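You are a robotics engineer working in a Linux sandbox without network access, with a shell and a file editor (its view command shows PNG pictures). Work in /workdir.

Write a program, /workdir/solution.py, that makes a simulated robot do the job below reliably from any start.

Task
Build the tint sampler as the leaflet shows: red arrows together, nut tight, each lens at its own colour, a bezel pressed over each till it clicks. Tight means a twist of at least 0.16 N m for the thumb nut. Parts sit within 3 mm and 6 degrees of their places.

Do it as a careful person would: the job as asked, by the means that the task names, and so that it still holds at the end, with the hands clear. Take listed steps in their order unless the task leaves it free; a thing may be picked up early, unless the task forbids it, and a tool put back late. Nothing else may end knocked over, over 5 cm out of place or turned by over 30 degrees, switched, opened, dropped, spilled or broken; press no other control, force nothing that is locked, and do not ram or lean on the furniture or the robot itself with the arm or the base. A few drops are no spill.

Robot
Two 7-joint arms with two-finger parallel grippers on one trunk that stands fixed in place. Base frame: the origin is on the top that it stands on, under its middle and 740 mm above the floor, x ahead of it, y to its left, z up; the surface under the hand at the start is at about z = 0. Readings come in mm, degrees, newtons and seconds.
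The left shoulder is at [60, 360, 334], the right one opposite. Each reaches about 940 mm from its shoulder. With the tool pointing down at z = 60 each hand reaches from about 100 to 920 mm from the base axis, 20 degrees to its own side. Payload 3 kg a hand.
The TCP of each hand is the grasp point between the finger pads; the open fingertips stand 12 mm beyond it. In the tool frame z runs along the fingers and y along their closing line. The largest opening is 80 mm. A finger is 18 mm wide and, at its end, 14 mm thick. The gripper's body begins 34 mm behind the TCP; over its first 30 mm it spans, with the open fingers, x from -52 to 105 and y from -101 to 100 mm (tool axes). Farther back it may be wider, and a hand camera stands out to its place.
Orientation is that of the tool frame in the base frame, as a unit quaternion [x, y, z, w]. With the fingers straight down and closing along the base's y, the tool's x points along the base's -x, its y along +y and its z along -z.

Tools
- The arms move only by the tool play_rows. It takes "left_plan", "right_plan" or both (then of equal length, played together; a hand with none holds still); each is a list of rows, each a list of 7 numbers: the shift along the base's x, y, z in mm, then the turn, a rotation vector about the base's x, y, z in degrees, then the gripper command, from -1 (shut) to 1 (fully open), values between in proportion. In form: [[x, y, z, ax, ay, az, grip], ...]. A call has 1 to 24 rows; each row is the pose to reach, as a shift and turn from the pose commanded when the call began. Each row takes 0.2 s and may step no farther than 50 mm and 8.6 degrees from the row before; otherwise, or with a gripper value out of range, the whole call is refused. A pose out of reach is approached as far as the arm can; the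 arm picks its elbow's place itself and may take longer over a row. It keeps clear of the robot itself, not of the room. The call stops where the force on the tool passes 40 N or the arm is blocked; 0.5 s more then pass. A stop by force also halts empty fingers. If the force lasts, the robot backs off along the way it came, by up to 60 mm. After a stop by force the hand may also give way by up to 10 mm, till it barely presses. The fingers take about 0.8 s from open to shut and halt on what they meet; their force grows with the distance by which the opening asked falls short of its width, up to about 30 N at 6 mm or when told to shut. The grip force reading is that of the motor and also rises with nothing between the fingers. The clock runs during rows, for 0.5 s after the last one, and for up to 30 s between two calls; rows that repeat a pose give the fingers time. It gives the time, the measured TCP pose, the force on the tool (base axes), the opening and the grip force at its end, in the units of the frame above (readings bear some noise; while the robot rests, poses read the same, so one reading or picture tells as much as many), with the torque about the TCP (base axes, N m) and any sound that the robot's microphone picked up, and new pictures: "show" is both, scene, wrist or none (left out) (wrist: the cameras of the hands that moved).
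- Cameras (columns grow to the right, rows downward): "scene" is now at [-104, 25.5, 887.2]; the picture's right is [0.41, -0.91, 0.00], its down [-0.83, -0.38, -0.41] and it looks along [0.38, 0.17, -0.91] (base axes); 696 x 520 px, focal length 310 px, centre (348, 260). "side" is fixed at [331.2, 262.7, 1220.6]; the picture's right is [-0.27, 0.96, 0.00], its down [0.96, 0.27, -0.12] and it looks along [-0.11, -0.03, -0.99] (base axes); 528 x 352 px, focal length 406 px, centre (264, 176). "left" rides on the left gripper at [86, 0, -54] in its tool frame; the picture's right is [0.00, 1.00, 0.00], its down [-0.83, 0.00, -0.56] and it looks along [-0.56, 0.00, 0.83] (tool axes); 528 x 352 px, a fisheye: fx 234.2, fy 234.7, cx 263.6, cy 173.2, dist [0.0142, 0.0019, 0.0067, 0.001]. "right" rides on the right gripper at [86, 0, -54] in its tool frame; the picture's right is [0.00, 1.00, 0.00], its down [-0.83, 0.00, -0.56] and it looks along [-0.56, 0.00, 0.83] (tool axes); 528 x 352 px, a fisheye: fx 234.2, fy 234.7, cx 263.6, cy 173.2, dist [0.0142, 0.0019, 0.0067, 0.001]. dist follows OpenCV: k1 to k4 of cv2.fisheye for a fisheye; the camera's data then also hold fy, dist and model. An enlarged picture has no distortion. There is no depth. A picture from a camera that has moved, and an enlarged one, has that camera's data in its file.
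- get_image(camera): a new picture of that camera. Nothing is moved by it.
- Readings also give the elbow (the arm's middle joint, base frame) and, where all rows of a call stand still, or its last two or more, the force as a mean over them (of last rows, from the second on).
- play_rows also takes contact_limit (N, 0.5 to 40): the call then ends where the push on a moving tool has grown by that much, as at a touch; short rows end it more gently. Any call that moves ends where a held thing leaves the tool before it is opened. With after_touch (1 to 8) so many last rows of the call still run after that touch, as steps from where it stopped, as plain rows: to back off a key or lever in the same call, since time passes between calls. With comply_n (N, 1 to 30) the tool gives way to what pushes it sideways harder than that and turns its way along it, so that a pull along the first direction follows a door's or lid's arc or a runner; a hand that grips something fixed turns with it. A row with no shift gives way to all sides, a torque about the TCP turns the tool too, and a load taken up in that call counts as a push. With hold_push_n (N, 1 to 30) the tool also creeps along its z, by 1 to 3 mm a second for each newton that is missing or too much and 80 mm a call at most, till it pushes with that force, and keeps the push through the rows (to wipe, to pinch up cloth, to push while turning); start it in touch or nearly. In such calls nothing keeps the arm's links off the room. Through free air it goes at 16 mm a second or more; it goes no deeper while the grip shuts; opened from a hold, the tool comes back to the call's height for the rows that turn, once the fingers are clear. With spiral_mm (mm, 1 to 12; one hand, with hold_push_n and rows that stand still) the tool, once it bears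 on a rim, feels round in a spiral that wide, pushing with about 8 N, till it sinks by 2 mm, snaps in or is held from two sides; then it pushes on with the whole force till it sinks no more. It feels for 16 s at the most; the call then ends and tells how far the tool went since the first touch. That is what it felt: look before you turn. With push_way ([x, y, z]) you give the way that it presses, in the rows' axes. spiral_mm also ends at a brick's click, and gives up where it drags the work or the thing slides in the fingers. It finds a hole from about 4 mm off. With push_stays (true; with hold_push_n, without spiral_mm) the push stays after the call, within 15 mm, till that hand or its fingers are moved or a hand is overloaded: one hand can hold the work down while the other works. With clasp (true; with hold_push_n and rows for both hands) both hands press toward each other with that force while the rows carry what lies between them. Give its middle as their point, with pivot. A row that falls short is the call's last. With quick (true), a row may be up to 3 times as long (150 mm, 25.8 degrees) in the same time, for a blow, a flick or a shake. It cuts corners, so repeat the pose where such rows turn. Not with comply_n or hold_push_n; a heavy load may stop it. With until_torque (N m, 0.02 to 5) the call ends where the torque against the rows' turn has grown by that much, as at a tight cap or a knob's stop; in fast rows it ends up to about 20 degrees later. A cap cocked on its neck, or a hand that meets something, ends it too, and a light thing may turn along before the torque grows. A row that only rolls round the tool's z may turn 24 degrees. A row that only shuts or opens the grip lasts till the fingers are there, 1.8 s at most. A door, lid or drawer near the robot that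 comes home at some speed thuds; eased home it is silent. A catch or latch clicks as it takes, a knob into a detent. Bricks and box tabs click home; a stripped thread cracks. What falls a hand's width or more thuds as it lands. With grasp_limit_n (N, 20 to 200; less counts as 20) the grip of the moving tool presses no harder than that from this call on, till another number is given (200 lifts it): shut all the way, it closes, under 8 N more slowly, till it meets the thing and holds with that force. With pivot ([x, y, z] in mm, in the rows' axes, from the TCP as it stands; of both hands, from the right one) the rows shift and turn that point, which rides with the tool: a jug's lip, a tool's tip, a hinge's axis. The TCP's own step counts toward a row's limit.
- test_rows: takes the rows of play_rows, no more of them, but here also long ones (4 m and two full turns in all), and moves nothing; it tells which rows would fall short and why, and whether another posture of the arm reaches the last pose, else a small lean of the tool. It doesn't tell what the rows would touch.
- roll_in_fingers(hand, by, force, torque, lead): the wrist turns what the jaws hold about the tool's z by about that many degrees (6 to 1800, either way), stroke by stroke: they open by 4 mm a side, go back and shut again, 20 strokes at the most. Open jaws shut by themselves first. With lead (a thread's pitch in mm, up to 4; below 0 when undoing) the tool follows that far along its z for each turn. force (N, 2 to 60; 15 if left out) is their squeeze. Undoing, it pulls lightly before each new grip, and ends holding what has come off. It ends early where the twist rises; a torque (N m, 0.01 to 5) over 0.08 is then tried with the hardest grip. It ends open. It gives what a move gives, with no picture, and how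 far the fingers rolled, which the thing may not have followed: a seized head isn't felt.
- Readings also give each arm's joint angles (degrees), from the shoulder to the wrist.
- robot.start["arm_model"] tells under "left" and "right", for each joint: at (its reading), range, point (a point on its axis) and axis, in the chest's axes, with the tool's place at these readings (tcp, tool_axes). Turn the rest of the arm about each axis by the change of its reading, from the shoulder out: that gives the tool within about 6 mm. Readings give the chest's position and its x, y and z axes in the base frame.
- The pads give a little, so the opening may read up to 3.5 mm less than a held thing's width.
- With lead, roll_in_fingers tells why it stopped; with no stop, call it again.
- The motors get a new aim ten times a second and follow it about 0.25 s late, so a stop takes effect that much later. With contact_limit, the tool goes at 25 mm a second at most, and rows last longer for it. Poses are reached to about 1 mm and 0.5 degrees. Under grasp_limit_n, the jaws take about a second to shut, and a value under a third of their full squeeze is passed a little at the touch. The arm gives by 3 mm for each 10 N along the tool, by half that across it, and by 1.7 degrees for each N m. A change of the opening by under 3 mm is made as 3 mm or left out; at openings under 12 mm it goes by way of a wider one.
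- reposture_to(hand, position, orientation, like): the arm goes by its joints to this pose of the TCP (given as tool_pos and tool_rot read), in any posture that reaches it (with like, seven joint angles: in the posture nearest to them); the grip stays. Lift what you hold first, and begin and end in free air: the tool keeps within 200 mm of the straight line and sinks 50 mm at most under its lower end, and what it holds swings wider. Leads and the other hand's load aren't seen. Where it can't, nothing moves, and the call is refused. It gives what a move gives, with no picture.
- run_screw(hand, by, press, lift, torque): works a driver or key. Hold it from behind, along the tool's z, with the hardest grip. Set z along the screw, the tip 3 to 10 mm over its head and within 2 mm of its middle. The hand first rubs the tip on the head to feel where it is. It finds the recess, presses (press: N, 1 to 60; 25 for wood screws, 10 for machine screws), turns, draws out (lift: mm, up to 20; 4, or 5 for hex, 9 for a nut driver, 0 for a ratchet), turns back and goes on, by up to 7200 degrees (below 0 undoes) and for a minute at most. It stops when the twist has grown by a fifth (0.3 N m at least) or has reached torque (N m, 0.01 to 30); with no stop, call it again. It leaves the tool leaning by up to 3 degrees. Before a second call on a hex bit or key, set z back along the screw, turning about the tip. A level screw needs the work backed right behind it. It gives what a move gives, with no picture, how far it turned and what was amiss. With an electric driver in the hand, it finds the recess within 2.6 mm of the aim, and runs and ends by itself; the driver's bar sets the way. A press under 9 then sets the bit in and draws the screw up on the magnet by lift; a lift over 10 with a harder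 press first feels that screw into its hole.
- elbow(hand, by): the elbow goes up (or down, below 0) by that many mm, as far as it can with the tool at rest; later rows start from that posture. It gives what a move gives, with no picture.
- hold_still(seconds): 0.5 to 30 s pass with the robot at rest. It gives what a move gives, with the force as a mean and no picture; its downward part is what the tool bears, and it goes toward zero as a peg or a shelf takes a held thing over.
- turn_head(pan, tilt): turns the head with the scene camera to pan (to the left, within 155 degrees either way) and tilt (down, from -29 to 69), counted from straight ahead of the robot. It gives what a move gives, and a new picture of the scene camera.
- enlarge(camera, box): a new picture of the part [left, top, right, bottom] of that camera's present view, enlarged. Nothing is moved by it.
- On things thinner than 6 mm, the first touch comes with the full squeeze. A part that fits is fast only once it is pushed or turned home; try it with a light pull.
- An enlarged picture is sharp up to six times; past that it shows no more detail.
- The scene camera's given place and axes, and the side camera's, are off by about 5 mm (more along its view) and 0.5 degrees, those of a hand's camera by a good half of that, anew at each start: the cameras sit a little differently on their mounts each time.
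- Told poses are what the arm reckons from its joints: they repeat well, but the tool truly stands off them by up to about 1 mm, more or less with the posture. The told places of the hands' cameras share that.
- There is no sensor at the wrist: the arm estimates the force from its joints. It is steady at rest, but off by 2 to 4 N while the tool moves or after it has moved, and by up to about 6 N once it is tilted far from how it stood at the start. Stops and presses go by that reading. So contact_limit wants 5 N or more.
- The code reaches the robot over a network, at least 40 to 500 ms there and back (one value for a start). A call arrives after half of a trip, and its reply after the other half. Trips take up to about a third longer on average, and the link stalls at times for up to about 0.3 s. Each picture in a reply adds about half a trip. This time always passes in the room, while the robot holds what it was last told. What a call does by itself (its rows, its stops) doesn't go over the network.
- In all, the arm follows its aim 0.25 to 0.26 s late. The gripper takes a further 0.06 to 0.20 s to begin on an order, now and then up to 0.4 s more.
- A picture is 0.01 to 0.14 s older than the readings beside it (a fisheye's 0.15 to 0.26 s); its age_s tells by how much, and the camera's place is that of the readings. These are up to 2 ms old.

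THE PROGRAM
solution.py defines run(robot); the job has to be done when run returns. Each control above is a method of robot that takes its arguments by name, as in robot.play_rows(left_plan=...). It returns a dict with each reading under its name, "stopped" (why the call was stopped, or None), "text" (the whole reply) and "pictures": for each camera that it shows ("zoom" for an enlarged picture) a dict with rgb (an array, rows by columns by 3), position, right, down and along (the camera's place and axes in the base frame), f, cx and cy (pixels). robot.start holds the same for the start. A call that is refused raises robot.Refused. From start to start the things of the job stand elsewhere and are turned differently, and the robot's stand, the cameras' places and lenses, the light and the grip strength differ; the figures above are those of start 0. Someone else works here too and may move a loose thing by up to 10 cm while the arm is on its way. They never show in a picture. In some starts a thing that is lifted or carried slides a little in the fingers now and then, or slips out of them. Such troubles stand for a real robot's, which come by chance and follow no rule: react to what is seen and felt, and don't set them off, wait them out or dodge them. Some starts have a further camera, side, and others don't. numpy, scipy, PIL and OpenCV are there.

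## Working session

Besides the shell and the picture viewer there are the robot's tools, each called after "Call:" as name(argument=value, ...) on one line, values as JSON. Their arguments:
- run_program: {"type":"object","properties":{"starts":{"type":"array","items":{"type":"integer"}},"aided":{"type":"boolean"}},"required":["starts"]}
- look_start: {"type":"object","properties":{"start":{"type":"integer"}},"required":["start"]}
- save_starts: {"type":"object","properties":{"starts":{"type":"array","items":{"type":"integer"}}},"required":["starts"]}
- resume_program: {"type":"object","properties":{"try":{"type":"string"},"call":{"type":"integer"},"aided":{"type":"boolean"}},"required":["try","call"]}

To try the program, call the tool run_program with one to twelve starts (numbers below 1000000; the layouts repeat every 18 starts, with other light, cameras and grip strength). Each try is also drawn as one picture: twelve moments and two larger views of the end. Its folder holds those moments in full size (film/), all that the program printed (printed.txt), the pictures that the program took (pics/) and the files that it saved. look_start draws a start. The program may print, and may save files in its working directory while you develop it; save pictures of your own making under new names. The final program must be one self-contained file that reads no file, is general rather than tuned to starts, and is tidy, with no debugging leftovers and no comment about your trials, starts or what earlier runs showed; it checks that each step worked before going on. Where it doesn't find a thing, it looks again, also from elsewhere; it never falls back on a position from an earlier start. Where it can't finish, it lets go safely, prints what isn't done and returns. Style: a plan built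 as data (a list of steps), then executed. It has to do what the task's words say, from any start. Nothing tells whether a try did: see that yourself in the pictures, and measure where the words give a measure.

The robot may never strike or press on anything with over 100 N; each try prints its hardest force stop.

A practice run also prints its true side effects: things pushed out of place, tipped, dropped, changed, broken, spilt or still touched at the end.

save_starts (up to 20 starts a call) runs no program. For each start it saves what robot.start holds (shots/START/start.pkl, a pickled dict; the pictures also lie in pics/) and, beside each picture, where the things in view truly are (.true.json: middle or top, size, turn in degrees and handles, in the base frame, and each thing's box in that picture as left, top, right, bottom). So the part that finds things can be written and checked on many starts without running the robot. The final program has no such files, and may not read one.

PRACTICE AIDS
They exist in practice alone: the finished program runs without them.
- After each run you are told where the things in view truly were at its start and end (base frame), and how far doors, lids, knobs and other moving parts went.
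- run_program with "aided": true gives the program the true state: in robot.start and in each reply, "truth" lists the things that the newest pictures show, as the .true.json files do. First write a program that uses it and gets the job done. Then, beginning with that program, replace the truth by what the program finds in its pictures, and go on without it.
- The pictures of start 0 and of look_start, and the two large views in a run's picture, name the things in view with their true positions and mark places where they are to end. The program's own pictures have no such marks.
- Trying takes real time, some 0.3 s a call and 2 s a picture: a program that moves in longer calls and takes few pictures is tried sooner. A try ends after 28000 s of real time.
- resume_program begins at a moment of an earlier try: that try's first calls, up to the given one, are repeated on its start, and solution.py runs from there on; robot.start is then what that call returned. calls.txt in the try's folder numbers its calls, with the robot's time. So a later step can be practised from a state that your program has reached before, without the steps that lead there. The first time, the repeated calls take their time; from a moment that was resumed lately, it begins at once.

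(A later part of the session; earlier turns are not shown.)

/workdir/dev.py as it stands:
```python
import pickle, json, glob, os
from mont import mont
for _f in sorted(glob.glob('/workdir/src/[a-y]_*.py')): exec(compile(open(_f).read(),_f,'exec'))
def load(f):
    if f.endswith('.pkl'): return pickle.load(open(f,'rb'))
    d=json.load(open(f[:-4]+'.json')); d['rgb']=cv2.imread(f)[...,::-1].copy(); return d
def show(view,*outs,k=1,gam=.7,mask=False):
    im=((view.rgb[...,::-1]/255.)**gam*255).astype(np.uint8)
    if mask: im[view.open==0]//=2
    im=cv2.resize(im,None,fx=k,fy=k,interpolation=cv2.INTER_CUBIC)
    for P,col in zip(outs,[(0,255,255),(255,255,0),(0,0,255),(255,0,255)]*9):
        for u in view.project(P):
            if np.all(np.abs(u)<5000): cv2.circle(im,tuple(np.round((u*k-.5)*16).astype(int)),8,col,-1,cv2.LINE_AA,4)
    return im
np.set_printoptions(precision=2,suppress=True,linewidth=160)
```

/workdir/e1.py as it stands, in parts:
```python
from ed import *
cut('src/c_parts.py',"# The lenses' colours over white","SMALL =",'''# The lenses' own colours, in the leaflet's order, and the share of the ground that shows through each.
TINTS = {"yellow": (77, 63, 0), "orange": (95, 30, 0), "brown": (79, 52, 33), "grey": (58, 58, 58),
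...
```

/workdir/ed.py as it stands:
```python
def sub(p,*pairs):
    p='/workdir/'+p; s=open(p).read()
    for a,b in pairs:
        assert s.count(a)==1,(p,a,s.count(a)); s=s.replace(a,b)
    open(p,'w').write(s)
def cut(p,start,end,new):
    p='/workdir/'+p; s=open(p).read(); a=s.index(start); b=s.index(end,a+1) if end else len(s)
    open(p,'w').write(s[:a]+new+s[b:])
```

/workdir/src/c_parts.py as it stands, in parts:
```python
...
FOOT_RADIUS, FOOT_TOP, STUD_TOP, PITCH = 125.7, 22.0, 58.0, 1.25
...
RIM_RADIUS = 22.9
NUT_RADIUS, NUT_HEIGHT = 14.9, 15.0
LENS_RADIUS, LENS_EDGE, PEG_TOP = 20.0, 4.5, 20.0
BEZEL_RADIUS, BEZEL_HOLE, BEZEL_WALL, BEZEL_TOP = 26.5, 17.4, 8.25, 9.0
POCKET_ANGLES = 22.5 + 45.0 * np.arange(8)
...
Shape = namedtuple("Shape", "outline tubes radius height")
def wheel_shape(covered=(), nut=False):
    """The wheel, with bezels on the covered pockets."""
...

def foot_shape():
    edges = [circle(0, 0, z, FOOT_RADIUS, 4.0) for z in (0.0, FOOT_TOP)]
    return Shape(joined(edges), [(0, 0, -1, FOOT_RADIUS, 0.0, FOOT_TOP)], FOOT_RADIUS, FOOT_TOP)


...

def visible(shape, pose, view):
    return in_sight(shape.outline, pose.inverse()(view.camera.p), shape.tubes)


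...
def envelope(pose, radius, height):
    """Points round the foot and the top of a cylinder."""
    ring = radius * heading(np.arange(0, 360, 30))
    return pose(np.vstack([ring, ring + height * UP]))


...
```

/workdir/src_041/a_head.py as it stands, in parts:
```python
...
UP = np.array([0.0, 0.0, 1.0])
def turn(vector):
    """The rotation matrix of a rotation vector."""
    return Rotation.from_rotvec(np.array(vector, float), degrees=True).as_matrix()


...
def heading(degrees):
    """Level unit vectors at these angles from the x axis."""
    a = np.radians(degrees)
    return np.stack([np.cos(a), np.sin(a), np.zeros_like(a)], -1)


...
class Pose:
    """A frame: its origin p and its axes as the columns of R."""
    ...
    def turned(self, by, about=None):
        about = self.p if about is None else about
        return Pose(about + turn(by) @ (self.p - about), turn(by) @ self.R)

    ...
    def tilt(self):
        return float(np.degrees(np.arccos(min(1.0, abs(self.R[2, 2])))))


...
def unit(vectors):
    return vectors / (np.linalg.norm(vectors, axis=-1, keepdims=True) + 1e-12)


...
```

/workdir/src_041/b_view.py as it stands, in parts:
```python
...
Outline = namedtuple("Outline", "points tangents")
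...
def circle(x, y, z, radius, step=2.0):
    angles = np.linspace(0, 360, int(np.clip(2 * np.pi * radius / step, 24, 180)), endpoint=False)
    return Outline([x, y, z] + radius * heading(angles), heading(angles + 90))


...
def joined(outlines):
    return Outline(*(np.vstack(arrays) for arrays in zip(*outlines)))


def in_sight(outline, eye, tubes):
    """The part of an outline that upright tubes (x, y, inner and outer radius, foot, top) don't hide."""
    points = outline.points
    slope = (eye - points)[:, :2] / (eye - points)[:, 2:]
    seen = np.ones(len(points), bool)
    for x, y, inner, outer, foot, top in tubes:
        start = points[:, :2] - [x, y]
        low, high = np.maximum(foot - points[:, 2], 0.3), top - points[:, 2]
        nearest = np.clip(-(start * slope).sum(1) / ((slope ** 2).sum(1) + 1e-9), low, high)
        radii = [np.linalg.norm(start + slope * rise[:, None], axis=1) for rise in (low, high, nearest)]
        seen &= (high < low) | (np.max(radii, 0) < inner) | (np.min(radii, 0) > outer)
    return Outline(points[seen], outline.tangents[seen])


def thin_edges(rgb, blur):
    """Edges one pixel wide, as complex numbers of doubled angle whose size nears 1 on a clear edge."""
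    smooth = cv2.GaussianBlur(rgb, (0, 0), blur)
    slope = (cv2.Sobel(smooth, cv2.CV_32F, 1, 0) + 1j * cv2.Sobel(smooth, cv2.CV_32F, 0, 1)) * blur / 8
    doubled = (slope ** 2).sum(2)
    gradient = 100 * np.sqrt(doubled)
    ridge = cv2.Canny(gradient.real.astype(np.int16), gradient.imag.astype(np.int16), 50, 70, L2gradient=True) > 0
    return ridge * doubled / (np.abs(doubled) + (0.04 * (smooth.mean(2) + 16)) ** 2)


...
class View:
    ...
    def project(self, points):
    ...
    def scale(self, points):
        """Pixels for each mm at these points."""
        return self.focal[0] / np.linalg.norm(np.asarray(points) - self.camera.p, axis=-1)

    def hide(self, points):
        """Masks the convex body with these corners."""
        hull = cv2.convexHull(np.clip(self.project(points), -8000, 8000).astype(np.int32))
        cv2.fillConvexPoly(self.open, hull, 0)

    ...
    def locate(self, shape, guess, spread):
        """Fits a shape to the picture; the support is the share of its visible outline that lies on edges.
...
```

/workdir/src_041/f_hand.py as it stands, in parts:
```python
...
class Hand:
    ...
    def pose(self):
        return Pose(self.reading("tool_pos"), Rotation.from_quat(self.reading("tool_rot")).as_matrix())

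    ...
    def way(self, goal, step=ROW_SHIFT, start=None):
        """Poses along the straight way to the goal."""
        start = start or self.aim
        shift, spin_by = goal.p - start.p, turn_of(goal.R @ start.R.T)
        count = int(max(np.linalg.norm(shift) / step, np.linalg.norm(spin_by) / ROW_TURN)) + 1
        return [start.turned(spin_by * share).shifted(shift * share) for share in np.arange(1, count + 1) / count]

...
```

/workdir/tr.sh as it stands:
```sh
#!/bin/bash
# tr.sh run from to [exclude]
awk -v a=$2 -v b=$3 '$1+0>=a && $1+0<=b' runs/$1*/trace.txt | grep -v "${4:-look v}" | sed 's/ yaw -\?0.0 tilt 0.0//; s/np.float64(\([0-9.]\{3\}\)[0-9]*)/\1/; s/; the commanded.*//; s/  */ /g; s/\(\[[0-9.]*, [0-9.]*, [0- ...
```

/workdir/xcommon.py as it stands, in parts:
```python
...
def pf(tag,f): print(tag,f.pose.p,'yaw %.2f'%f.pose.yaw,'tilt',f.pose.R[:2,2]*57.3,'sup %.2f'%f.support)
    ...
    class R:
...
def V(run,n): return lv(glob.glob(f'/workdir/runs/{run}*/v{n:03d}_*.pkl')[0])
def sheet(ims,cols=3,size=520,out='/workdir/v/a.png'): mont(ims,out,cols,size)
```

View /workdir/v/a.png

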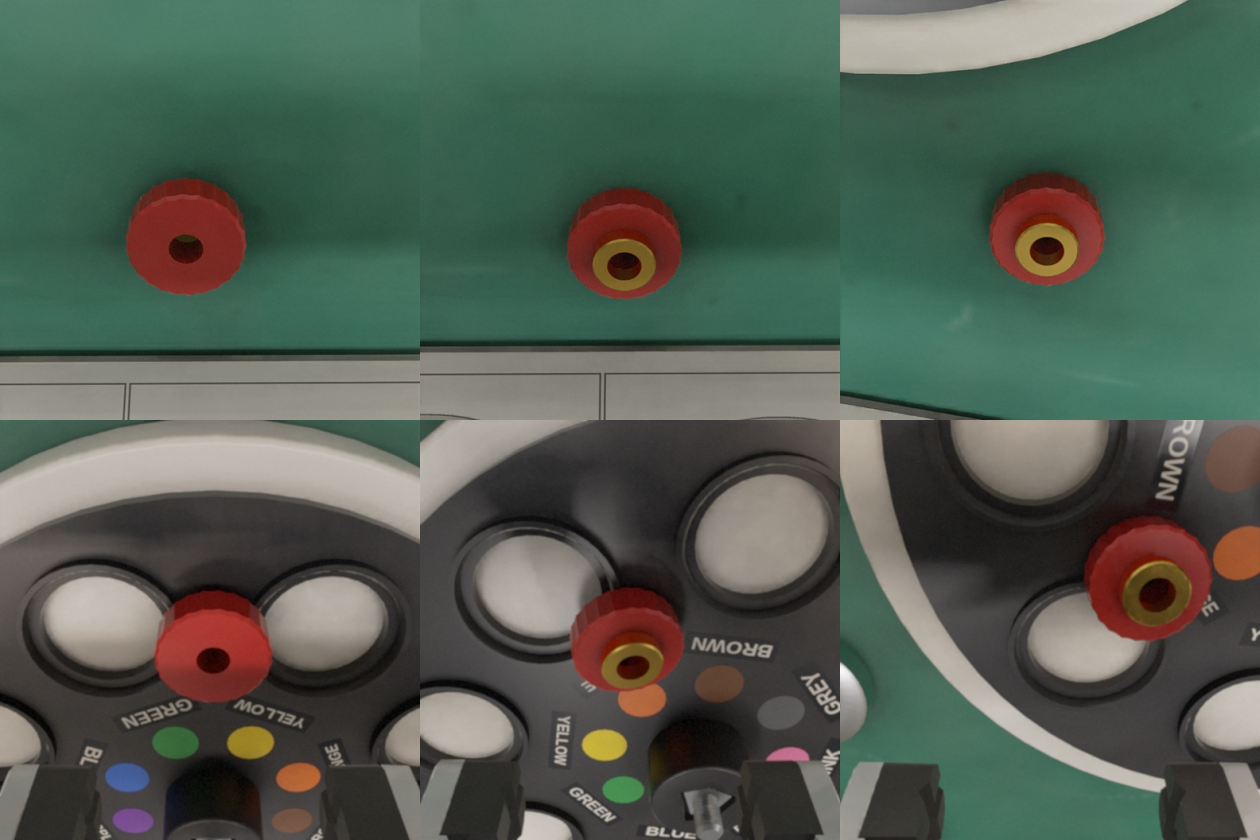

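```bash
cd /workdir; X="look v\|travel\|round\|survey\|tint\|wheel\|foot \[\|REFUSED\|LEG\|hold\|FIT"; echo "### 1010"; W=200 ./tr.sh 042_start1010 0 9000 "$X" | grep -A200 "STEP press a bezel over the pink" | head -60
```

```text
### 1010
 965.7 == STEP press a bezel over the pink lens call 606
 971.1 sight bezel [ 488.66 -191.48 0.78] was [ 490.6 -193.22 0. ] [0.9, 0.89, 0.41] v064_bezel
 981.0 DROP bezel [286. 81. 122.] from sampler 114
 984.9 SETBACK dropped on purpose call 619
 989.1 inspect [('foot', 2.0, 340.0, 182.0, 1.0)]
1009.7 sight bezel [ 584.4 -262.85 0.67] was [ 587.98 -264.48 0. ] [0.87, 0.88, 0.88..] v066_bezel
1031.8 rock (7, -0.5) 1.12 xy [0.71 0.82] F [-0.1 3.6 1.4] w 51.8
1035.4 ! call 653 play_rows None snap
1036.1 pressed -0.08 w 51.8
1038.5 sight bezel [265.34 212.1 27.34] was [264.89 211.01 27.35] [0.92, 0.92, 0.93] v068_bezel
1038.5 == STEP press a bezel over the purple lens call 657
1043.6 sight bezel [128.71 68.26 0.35] was [118.23 71.05 0. ] [0.82, 0.82, 0.81..] v069_bezel
1063.4 rock (7, -0.5) 1.23 xy [0.45 0.5 ] F [0.3 1.4 2.1] w 51.2
1067.0 ! call 673 play_rows None snap
1067.8 pressed 0.03 w 50.9
1070.0 sight bezel [308.85 255.07 27.05] was [309.24 254.88 27.06] [0.92, 0.92, 0.92] v071_bezel
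1070.0 == STEP press a bezel over the blue lens call 677
1076.7 sight bezel [ 400.66 -323.48 0.6 ] was [ 407.82 -328.43 0. ] [0.87, 0.87, 0.46..] v072_bezel
1095.0 rock (7, -0.5) 2.26 xy [0.8 0.33] F [ 0. -0.9 6.3] w 50.9
1106.1 rock (7, -0.5) 3.50 xy [-0.17 0.48] F [-0.2 -0.9 7.3] w 50.6
1108.6 DROP bezel [371. 255. 90.] from sampler 80
1112.5 SETBACK dropped on purpose call 701
1116.6 inspect [('foot', 2.0, 339.0, 182.0, 1.0), ('bezel', 0.81, 366.0, 255.0, 31.0)]
1138.1 sight bezel [366.97 253.29 29.88] yaw -0.1 tilt 6.2 was [366.01 255.04 30.54] [0.45, 0.44, 0.46..] v076_bezel
1143.8 sight bezel [366.42 253.3 29.49] yaw -0.1 tilt 5.8 was [366.97 253.29 29.88] [0.37, 0.4, 0.47..] v077_bezel
1151.2 SETBACK the bezel did not click call 729
1171.9 sight bezel [120.62 159.07 0.64] was [120.57 159.17 0. ] [0.9, 0.89, 0.89..] v078_bezel
1190.3 rock (7, -0.5) 1.13 xy [ 0.78 -0.38] F [ 1. -0.5 2. ] w 51.8
1193.9 ! call 753 play_rows None snap
1194.6 pressed -0.17 w 51.8
1196.8 sight bezel [371.22 254.5 26.95] yaw 0.0 tilt 0.4 was [370.5 254.3 27.34] [0.87, 0.87, 0.87..] v080_bezel
1196.8 == STEP press a bezel over the green lens call 757
1212.2 sight bezel None was [260.77 37.31 0. ] [0.36, 0.38, 0.39..] v081_bezel
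1212.2 SETBACK the bezel is not where it was call 763
1217.3 inspect [('foot', 2.0, 339.0, 180.0, 1.0)]
1237.1 sight bezel None was [260.77 37.31 0. ] [0.37, 0.38, 0.37..] v083_bezel
1237.1 SETBACK the bezel is not where it was call 782
1242.2 inspect [('foot', 2.0, 339.0, 181.0, 1.0)]
1328.2 sight bezel None was [260.77 37.31 0. ] [0.36, 0.38, 0.35..] v085_bezel
1328.2 SETBACK the bezel is not where it was call 851
1336.5 inspect [('foot', 2.0, 337.0, 182.0, 1.0)]
1424.4 sight bezel None was [260.77 37.31 0. ] [0.45, 0.36, 0.35..] v087_bezel
1424.4 SETBACK the bezel is not where it was call 920
1430.3 inspect [('foot', 2.0, 338.0, 180.0, 1.0)]
1517.5 sight bezel None was [260.77 37.31 0. ] [0.46, 0.43, 0.35..] v089_bezel
1517.5 SETBACK the bezel is not where it was call 988
1522.9 inspect [('foot', 2.0, 339.0, 182.0, 1.0)]
1610.5 sight bezel None was [260.77 37.31 0. ] [0.38, 0.38, 0.38..] v091_bezel
1610.5 SETBACK the bezel is not where it was call 1056
1619.0 inspect [('foot', 2.0, 338.0, 181.0, 1.0)]
1705.5 sight bezel None was [260.77 37.31 0. ] [0.37, 0.32, 0.37..] v093_bezel
1705.5 SETBACK the bezel is not where it was call 1125
1712.7 inspect [('foot', 2.0, 338.0, 182.0, 1.0)]
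1798.8 sight bezel None was [260.77 37.31 0. ] [0.39, 0.39, 0.34..] v095_bezel
1798.8 SETBACK the bezel is not where it was call 1194
1805.9 inspect [('foot', 2.0, 338.0, 181.0, 1.0)]
1892.4 sight bezel None was [260.77 37.31 0. ] [0.36, 0.45, 0.33..] v097_bezel
1892.4 SETBACK the bezel is not where it was call 1263
1899.4 inspect [('foot', 2.0, 339.0, 182.0, 1.0)]
1985.7 sight bezel None was [260.77 37.31 0. ] [0.39, 0.37, 0.37..] v099_bezel
```

```bash
cd /workdir; X="look v\|travel\|round\|survey\|tint\|wheel\|foot \[\|REFUSED\|LEG\|hold\|FIT"; echo "### 1015"; W=170 ./tr.sh 042_start1015 0 9000 "$X" | grep -A200 "STEP press a bezel over the pink" | head -14;  echo "### 1013"; W=170 ./tr.sh 042_start1013 0 9000 "$X\|rock" | grep -A200 "STEP press a bezel over the grey" | head -44; grep "sight brown" runs/042_start1011/trace.txt | cut -c1-90 | tail -6
```

```text
### 1015
1658.6 == STEP press a bezel over the pink lens call 986
1678.9 sight bezel [574.02 -53.25 0.38] was [572.28 -54.65 0. ] [0.84, 0.83, 0.42..] v081_bezel
1692.3 DROP bezel [380. 89. 136.] from sampler 82
1696.8 SETBACK dropped on purpose call 1002
1701.8 inspect [('foot', 2.0, 394.0, 170.0, 1.0)]
1802.1 sight bezel None was [380. 89.2 26. ] [0.35, 0.49, 0.6] v083_bezel
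1802.1 SETBACK the bezel is not where it was call 1071
1808.7 inspect [('foot', 2.0, 393.0, 170.0, 1.0)]
1909.9 sight bezel None was [380. 89.2 26. ] [] v085_bezel
1909.9 SETBACK the bezel is not where it was call 1139
1916.0 inspect [('foot', 2.0, 394.0, 170.0, 1.0)]
2028.8 screw 178.5819621851771 z 72.9 Tz 0.02 F [ -0.5 0.2 -17.9] [ -2. 10. 27. 158. -18. 15. -61.]
2046.4 sight bezel None was [380. 89.2 26. ] [0.39, 0.38, 0.31..] v087_bezel
2046.4 SETBACK the bezel is not where it was call 1219
### 1013
1079.9 == STEP press a bezel over the grey lens call 659
1085.0 sight bezel [ 417.79 -273.03 1.13] was [ 413.65 -273.89 0. ] [0.9, 0.9, 0.9..] v062_bezel
1095.6 DROP bezel [293. 118. 91.] from sampler 78
1099.7 SETBACK dropped on purpose call 670
1104.4 inspect [('foot', 2.0, 361.0, 160.0, 1.0), ('bezel', 0.73, 290.0, 124.0, 31.0)]
1124.1 sight bezel [287.08 124.7 29.6 ] yaw 0.1 tilt 6.2 was [289.56 123.7 30.8 ] [0.52, 0.52, 0.43..] v064_bezel
1129.2 sight bezel [286.22 124.52 29.45] yaw 0.1 tilt 6.5 was [287.08 124.7 29.6 ] [0.45, 0.48, 0.56..] v065_bezel
1137.7 SETBACK the bezel did not click call 699
1149.1 sight bezel [ 577.51 -222.55 0.57] was [ 575.83 -224.41 0. ] [0.95, 0.95, 0.95] v066_bezel
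1159.9 DROP bezel [305. 124. 96.] from sampler 67
1163.9 SETBACK dropped on purpose call 717
1168.7 inspect [('foot', 2.0, 359.0, 161.0, 1.0), ('bezel', 0.69, 313.0, 136.0, 30.0), ('bezel', 0.59, 329.0, 234.0, 30.0)]
1201.8 screw 180 z 72.2 Tz 0.03 F [ -1.1 -1.6 -19.4] [ 42. 33. 18. 115. -18. 34. -18.]
1217.2 sight bezel None was [312.77 136.17 30.22] [0.39, 0.39, 0.28..] v068_bezel
1217.2 SETBACK the bezel is not where it was call 749
1224.0 inspect [('foot', 2.0, 359.0, 156.0, 1.0), ('bezel', 0.69, 405.0, 181.0, 30.0)]
1255.7 screw 180 z 72.6 Tz 0.0 F [ -1.2 -2. -17.6] [ 40. 33. 19. 116. -18. 34. -33.]
1267.2 sight bezel [160.66 80.37 0.5 ] was [160.42 84.07 0. ] [0.93, 0.93, 0.94] v070_bezel
1284.4 ! call 790 play_rows stopped in row 5 (right hand): the force on the tool changed by as much as was asked
1289.0 DROP bezel [287. 125. 90.] from sampler 80
1293.2 SETBACK dropped on purpose call 795
1301.0 inspect [('foot', 2.0, 360.0, 154.0, 1.0), ('bezel', 0.65, 286.0, 125.0, 38.0), ('bezel', 0.62, 313.0, 131.0, 30.0)]
1386.8 sight bezel [285.58 124.24 36.29] yaw -0.7 tilt 16.9 was [285.61 124.66 38.28] [0.36, 0.37, 0.36..] v073_bezel
1394.5 pressed 4.11 w 35.5
1396.5 sight bezel [281.96 123.16 35.66] yaw -180.0 tilt 20.3 was [285.58 124.24 36.29] [0.33, 0.37, 0.45..] v074_bezel
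1403.7 sight bezel [283.17 122.7 35.74] yaw -1.1 tilt 20.7 was [281.96 123.16 35.66] [0.41, 0.46, 0.4..] v075_bezel
1412.0 SETBACK the bezel did not click call 881
1425.7 sight bezel [118.22 77.07 0.93] was [119.26 79.01 0. ] [0.91, 0.9, 0.58] v076_bezel
1443.6 ! call 900 play_rows stopped in row 6 (right hand): the force on the tool changed by as much as was asked
1449.6 ! call 905 play_rows stopped in row 6 (right hand): the force on the tool changed by as much as was asked
1454.9 ! call 910 play_rows stopped in row 7 (right hand): the force on the tool changed by as much as was asked
1461.0 ! call 915 play_rows stopped in row 7 (right hand): the force on the tool changed by as much as was asked
1466.3 ! call 920 play_rows stopped in row 6 (right hand): the force on the tool changed by as much as was asked
1467.3 SETBACK the bezel does not go over the rim call 921
1480.1 ! call 927 play_rows stopped in row 6 (right hand): the force on the tool changed by as much as was asked
1491.0 inspect [('foot', 2.0, 360.0, 156.0, 1.0), ('bezel', 0.76, 311.0, 135.0, 30.0), ('bezel', 0.59, 331.0, 230.0, 30.0)]
1574.6 sight bezel [114.6 166.18 0.69] was [114.99 169.62 0. ] [0.94, 0.93, 0.91] v083_bezel
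1590.1 ! call 1007 play_rows stopped in row 6 (right hand): the force on the tool changed by as much as was asked
1596.1 ! call 1012 play_rows stopped in row 6 (right hand): the force on the tool changed by as much as was asked
1604.5 ! call 1017 play_rows stopped in row 5 (right hand): the force on the tool changed by as much as was asked
1606.6 DROP bezel [287. 125. 90.] from sampler 80
1610.6 SETBACK dropped on purpose call 1022
1615.4 inspect [('foot', 2.0, 362.0, 157.0, 1.0), ('bezel', 0.72, 284.0, 127.0, 30.0)]
1699.6 sight bezel [285.03 125.19 35.85] yaw -150.0 tilt 21.4 was [283.66 127.39 30.24] [0.31, 0.34, 0.35..] v088_bezel
 900.3   sight brown lens [311.97 187.35  29.26] yaw 0.0 tilt 0.0 was [336.44 182.7   30.4
1018.0   sight brown lens None was [ 306. -272.   20.] [0.32, 0.31, 0.36] v034_lens
1131.5   sight brown lens [271.09  73.77  -0.97] yaw 59.6 tilt 53.6 was [289.  46.  20.] [
1239.2   sight brown lens [315.1  196.59  28.74] yaw -0.0 tilt 0.0 was [335.46 178.32  30.
1390.5   sight brown lens None was [ 240. -271.   20.] [0.26] v040_lens
1501.2   sight brown lens None was [337.13 183.35  30.83] [0.51, 0.5, 0.34, 0.49, 0.49, 0.
```

```bash
cd /workdir; python - <<'E'
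exec(open('xcommon.py').read())
sheet([show(V('042_start1010',n)) for n in (81,82)]+[show(V('042_start1015',n)) for n in (82,)]+[show(V('042_start1013',n)) for n in (67,73)]+[show(V('042_start1011',n)) for n in (25,26)]+[show(V('042_start1010',76))],4,400)
E
```

```text
(no output)
```

View /workdir/v/a.png

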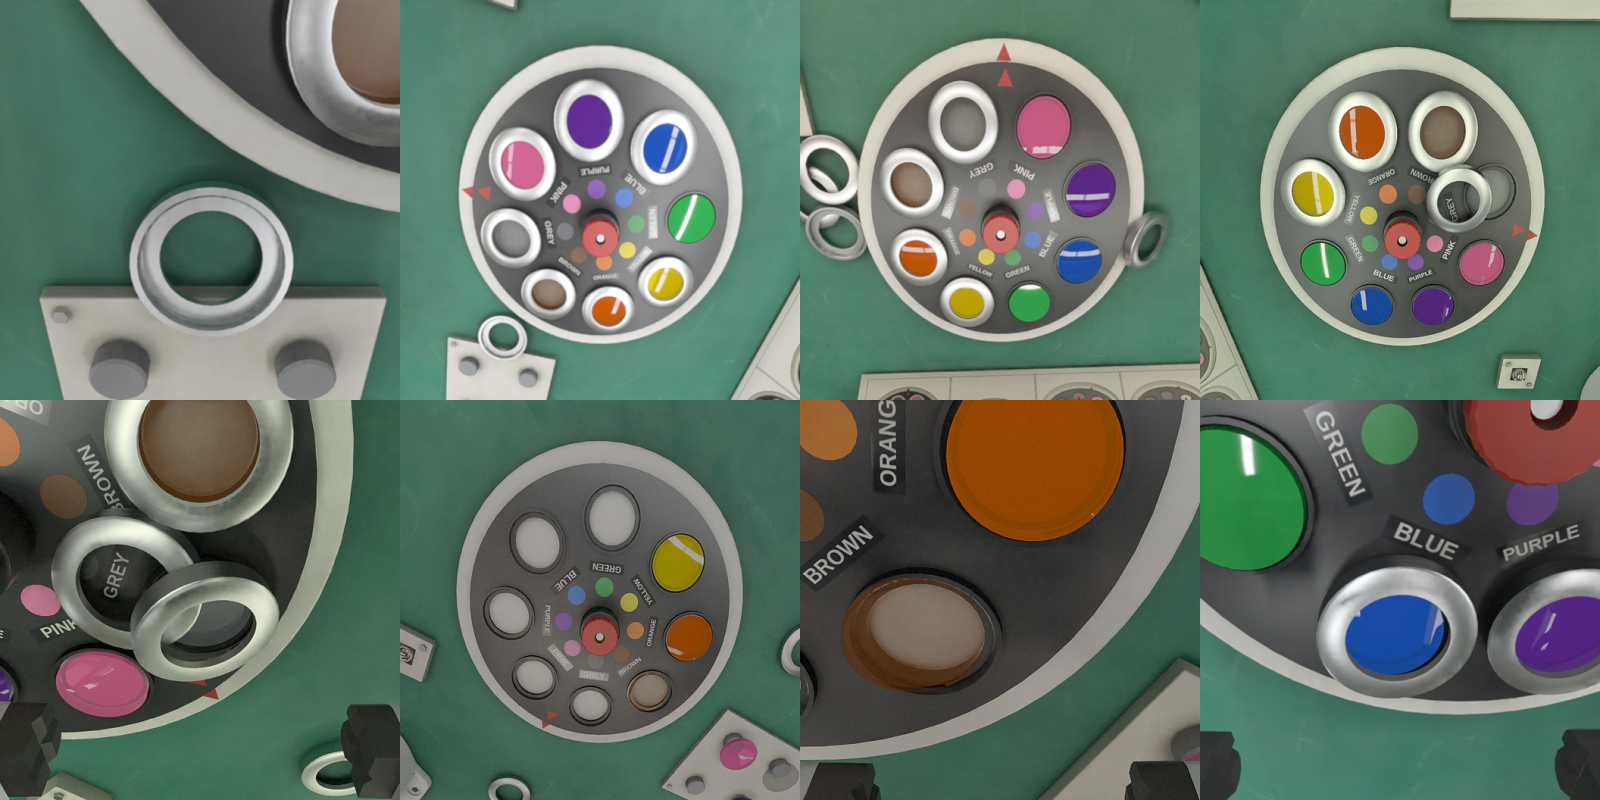

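```bash
cd /workdir; cat > e2.py <<'E'
from ed import *
sub('src/a_head.py',('''        return float(np.degrees(np.arccos(min(1.0, abs(self.R[2, 2])))))''','''        return float(np.degrees(np.arccos(np.clip(self.R[2, 2], -1, 1))))'''))
cut('src/b_view.py',"def in_sight","def thin_edges",'''def in_sight(outline, eye, tubes):
    """The part of an outline that tubes along z (x, y, inner and outer radius, foot, top) don't hide."""
    points = outline.points
    rays, seen = unit(eye - points), np.ones(len(points), bool)
    across = rays[:, :2]
    for x, y, inner, outer, *ends in tubes:
        start = points[:, :2] - [x, y]
        enter, leave = np.sort([(z - points[:, 2]) / (rays[:, 2] + 1e-9) for z in ends], 0)
        enter = np.maximum(enter, 0.35)
        nearest = np.clip(-(start * across).sum(1) / ((across ** 2).sum(1) + 1e-9), enter, leave)
        radii = [np.linalg.norm(start + across * way[:, None], axis=1) for way in (enter, leave, nearest)]
        seen &= (leave < enter) | (np.max(radii, 0) < inner) | (np.min(radii, 0) > outer)
    return Outline(points[seen], outline.tangents[seen])


''')
cut('src/c_parts.py',"def foot_shape","def visible",'''def round_shape(corners, tubes, step=1.0):
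    """A turned part, from the radius and height of each edge and its tubes (inner and outer radius, foot, top)."""
    edges = [circle(0, 0, z, radius, step) for radius, z in corners]
    return Shape(joined(edges), [(0, 0, *tube) for tube in tubes], *max(corners))


SHAPES = {
    "foot": round_shape([(FOOT_RADIUS, 0), (FOOT_RADIUS, FOOT_TOP)], [(-1, FOOT_RADIUS, 0, FOOT_TOP)], 4.0),
    "wheel": wheel_shape(),
    "nut": round_shape([(BORE, 0), (COLLAR, 0), (NUT_RADIUS, WAIST), (NUT_RADIUS, NUT_HEIGHT), (BORE, NUT_HEIGHT)],
                       [(BORE, COLLAR, 0, WAIST), (BORE, NUT_RADIUS, WAIST, NUT_HEIGHT)]),
    "lens": round_shape([(LENS_RADIUS, 0), (LENS_RADIUS, LENS_EDGE)], [(-1, LENS_RADIUS, 0, LENS_EDGE)]),
    "bezel": round_shape([(SKIRT, 0), (BEZEL_RADIUS, 0), (BEZEL_RADIUS, BEZEL_WALL), (BEZEL_HOLE, BEZEL_TOP), (BEZEL_HOLE, LIP)],
                         [(SKIRT, BEZEL_RADIUS, 0, LIP), (BEZEL_HOLE, BEZEL_RADIUS, LIP, BEZEL_WALL)]),
}


def middle(shape, pose):
    return pose(shape.height / 2 * UP)


def underside(shape, pose):
    """The height of a part's lowest point."""
    return envelope(pose, shape.radius, shape.height)[:, 2].min()


''')
sub('src/c_parts.py',("NUT_RADIUS, NUT_HEIGHT = 14.9, 15.0","NUT_RADIUS, NUT_HEIGHT, WAIST, COLLAR, BORE = 14.9, 15.0, 6.2, 7.8, 4.3"),
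("BEZEL_RADIUS, BEZEL_HOLE, BEZEL_WALL, BEZEL_TOP = 26.5, 17.4, 8.25, 9.0","BEZEL_RADIUS, BEZEL_HOLE, BEZEL_WALL, BEZEL_TOP, SKIRT, LIP = 26.5, 17.4, 8.25, 9.0, 23.5, 5.7"))
E
python e2.py; cat > t37.py <<'E'
exec(open('xcommon.py').read())
def flip(p): return Pose(p,turn([180,0,0]))
ims=[]
for run,n,k,g in [('042_start1017',11,'nut',flip([447.6,-197,15])),('042_start1017',9,'nut',flip([490,-118,15])),('042_start1010',81,'bezel',flip([261,37,13]))]:
    v=V(run,n); sh=SHAPES[k]
    f=max((v.locate(sh,g.turned(t*heading(y)),np.array([3,3,3,4,4,.1])) for t,y in [(0,0),(9,0),(9,90),(9,180),(9,270)]),key=lambda f:f.support); pf(k,f)
    im=show(v,f.pose(visible(sh,f.pose,v).points),k=2); c=(v.project(f.pose.p)*2).astype(int); r=int(v.scale(f.pose.p)*2*(sh.radius+8))
    ims.append(im[max(c[1]-r,0):c[1]+r,max(c[0]-r,0):c[0]+r])
sheet(ims,3,560)
E
python t37.py
```

```text
nut [ 448.64 -196.91   14.9 ] yaw -0.00 tilt [0.45 0.05] sup 0.95
nut [ 491.63 -117.77   14.68] yaw 0.05 tilt [ 0.41 -0.55] sup 0.88
bezel [264.24  32.21  14.93] yaw 0.00 tilt [  0.05 -10.89] sup 0.74
```

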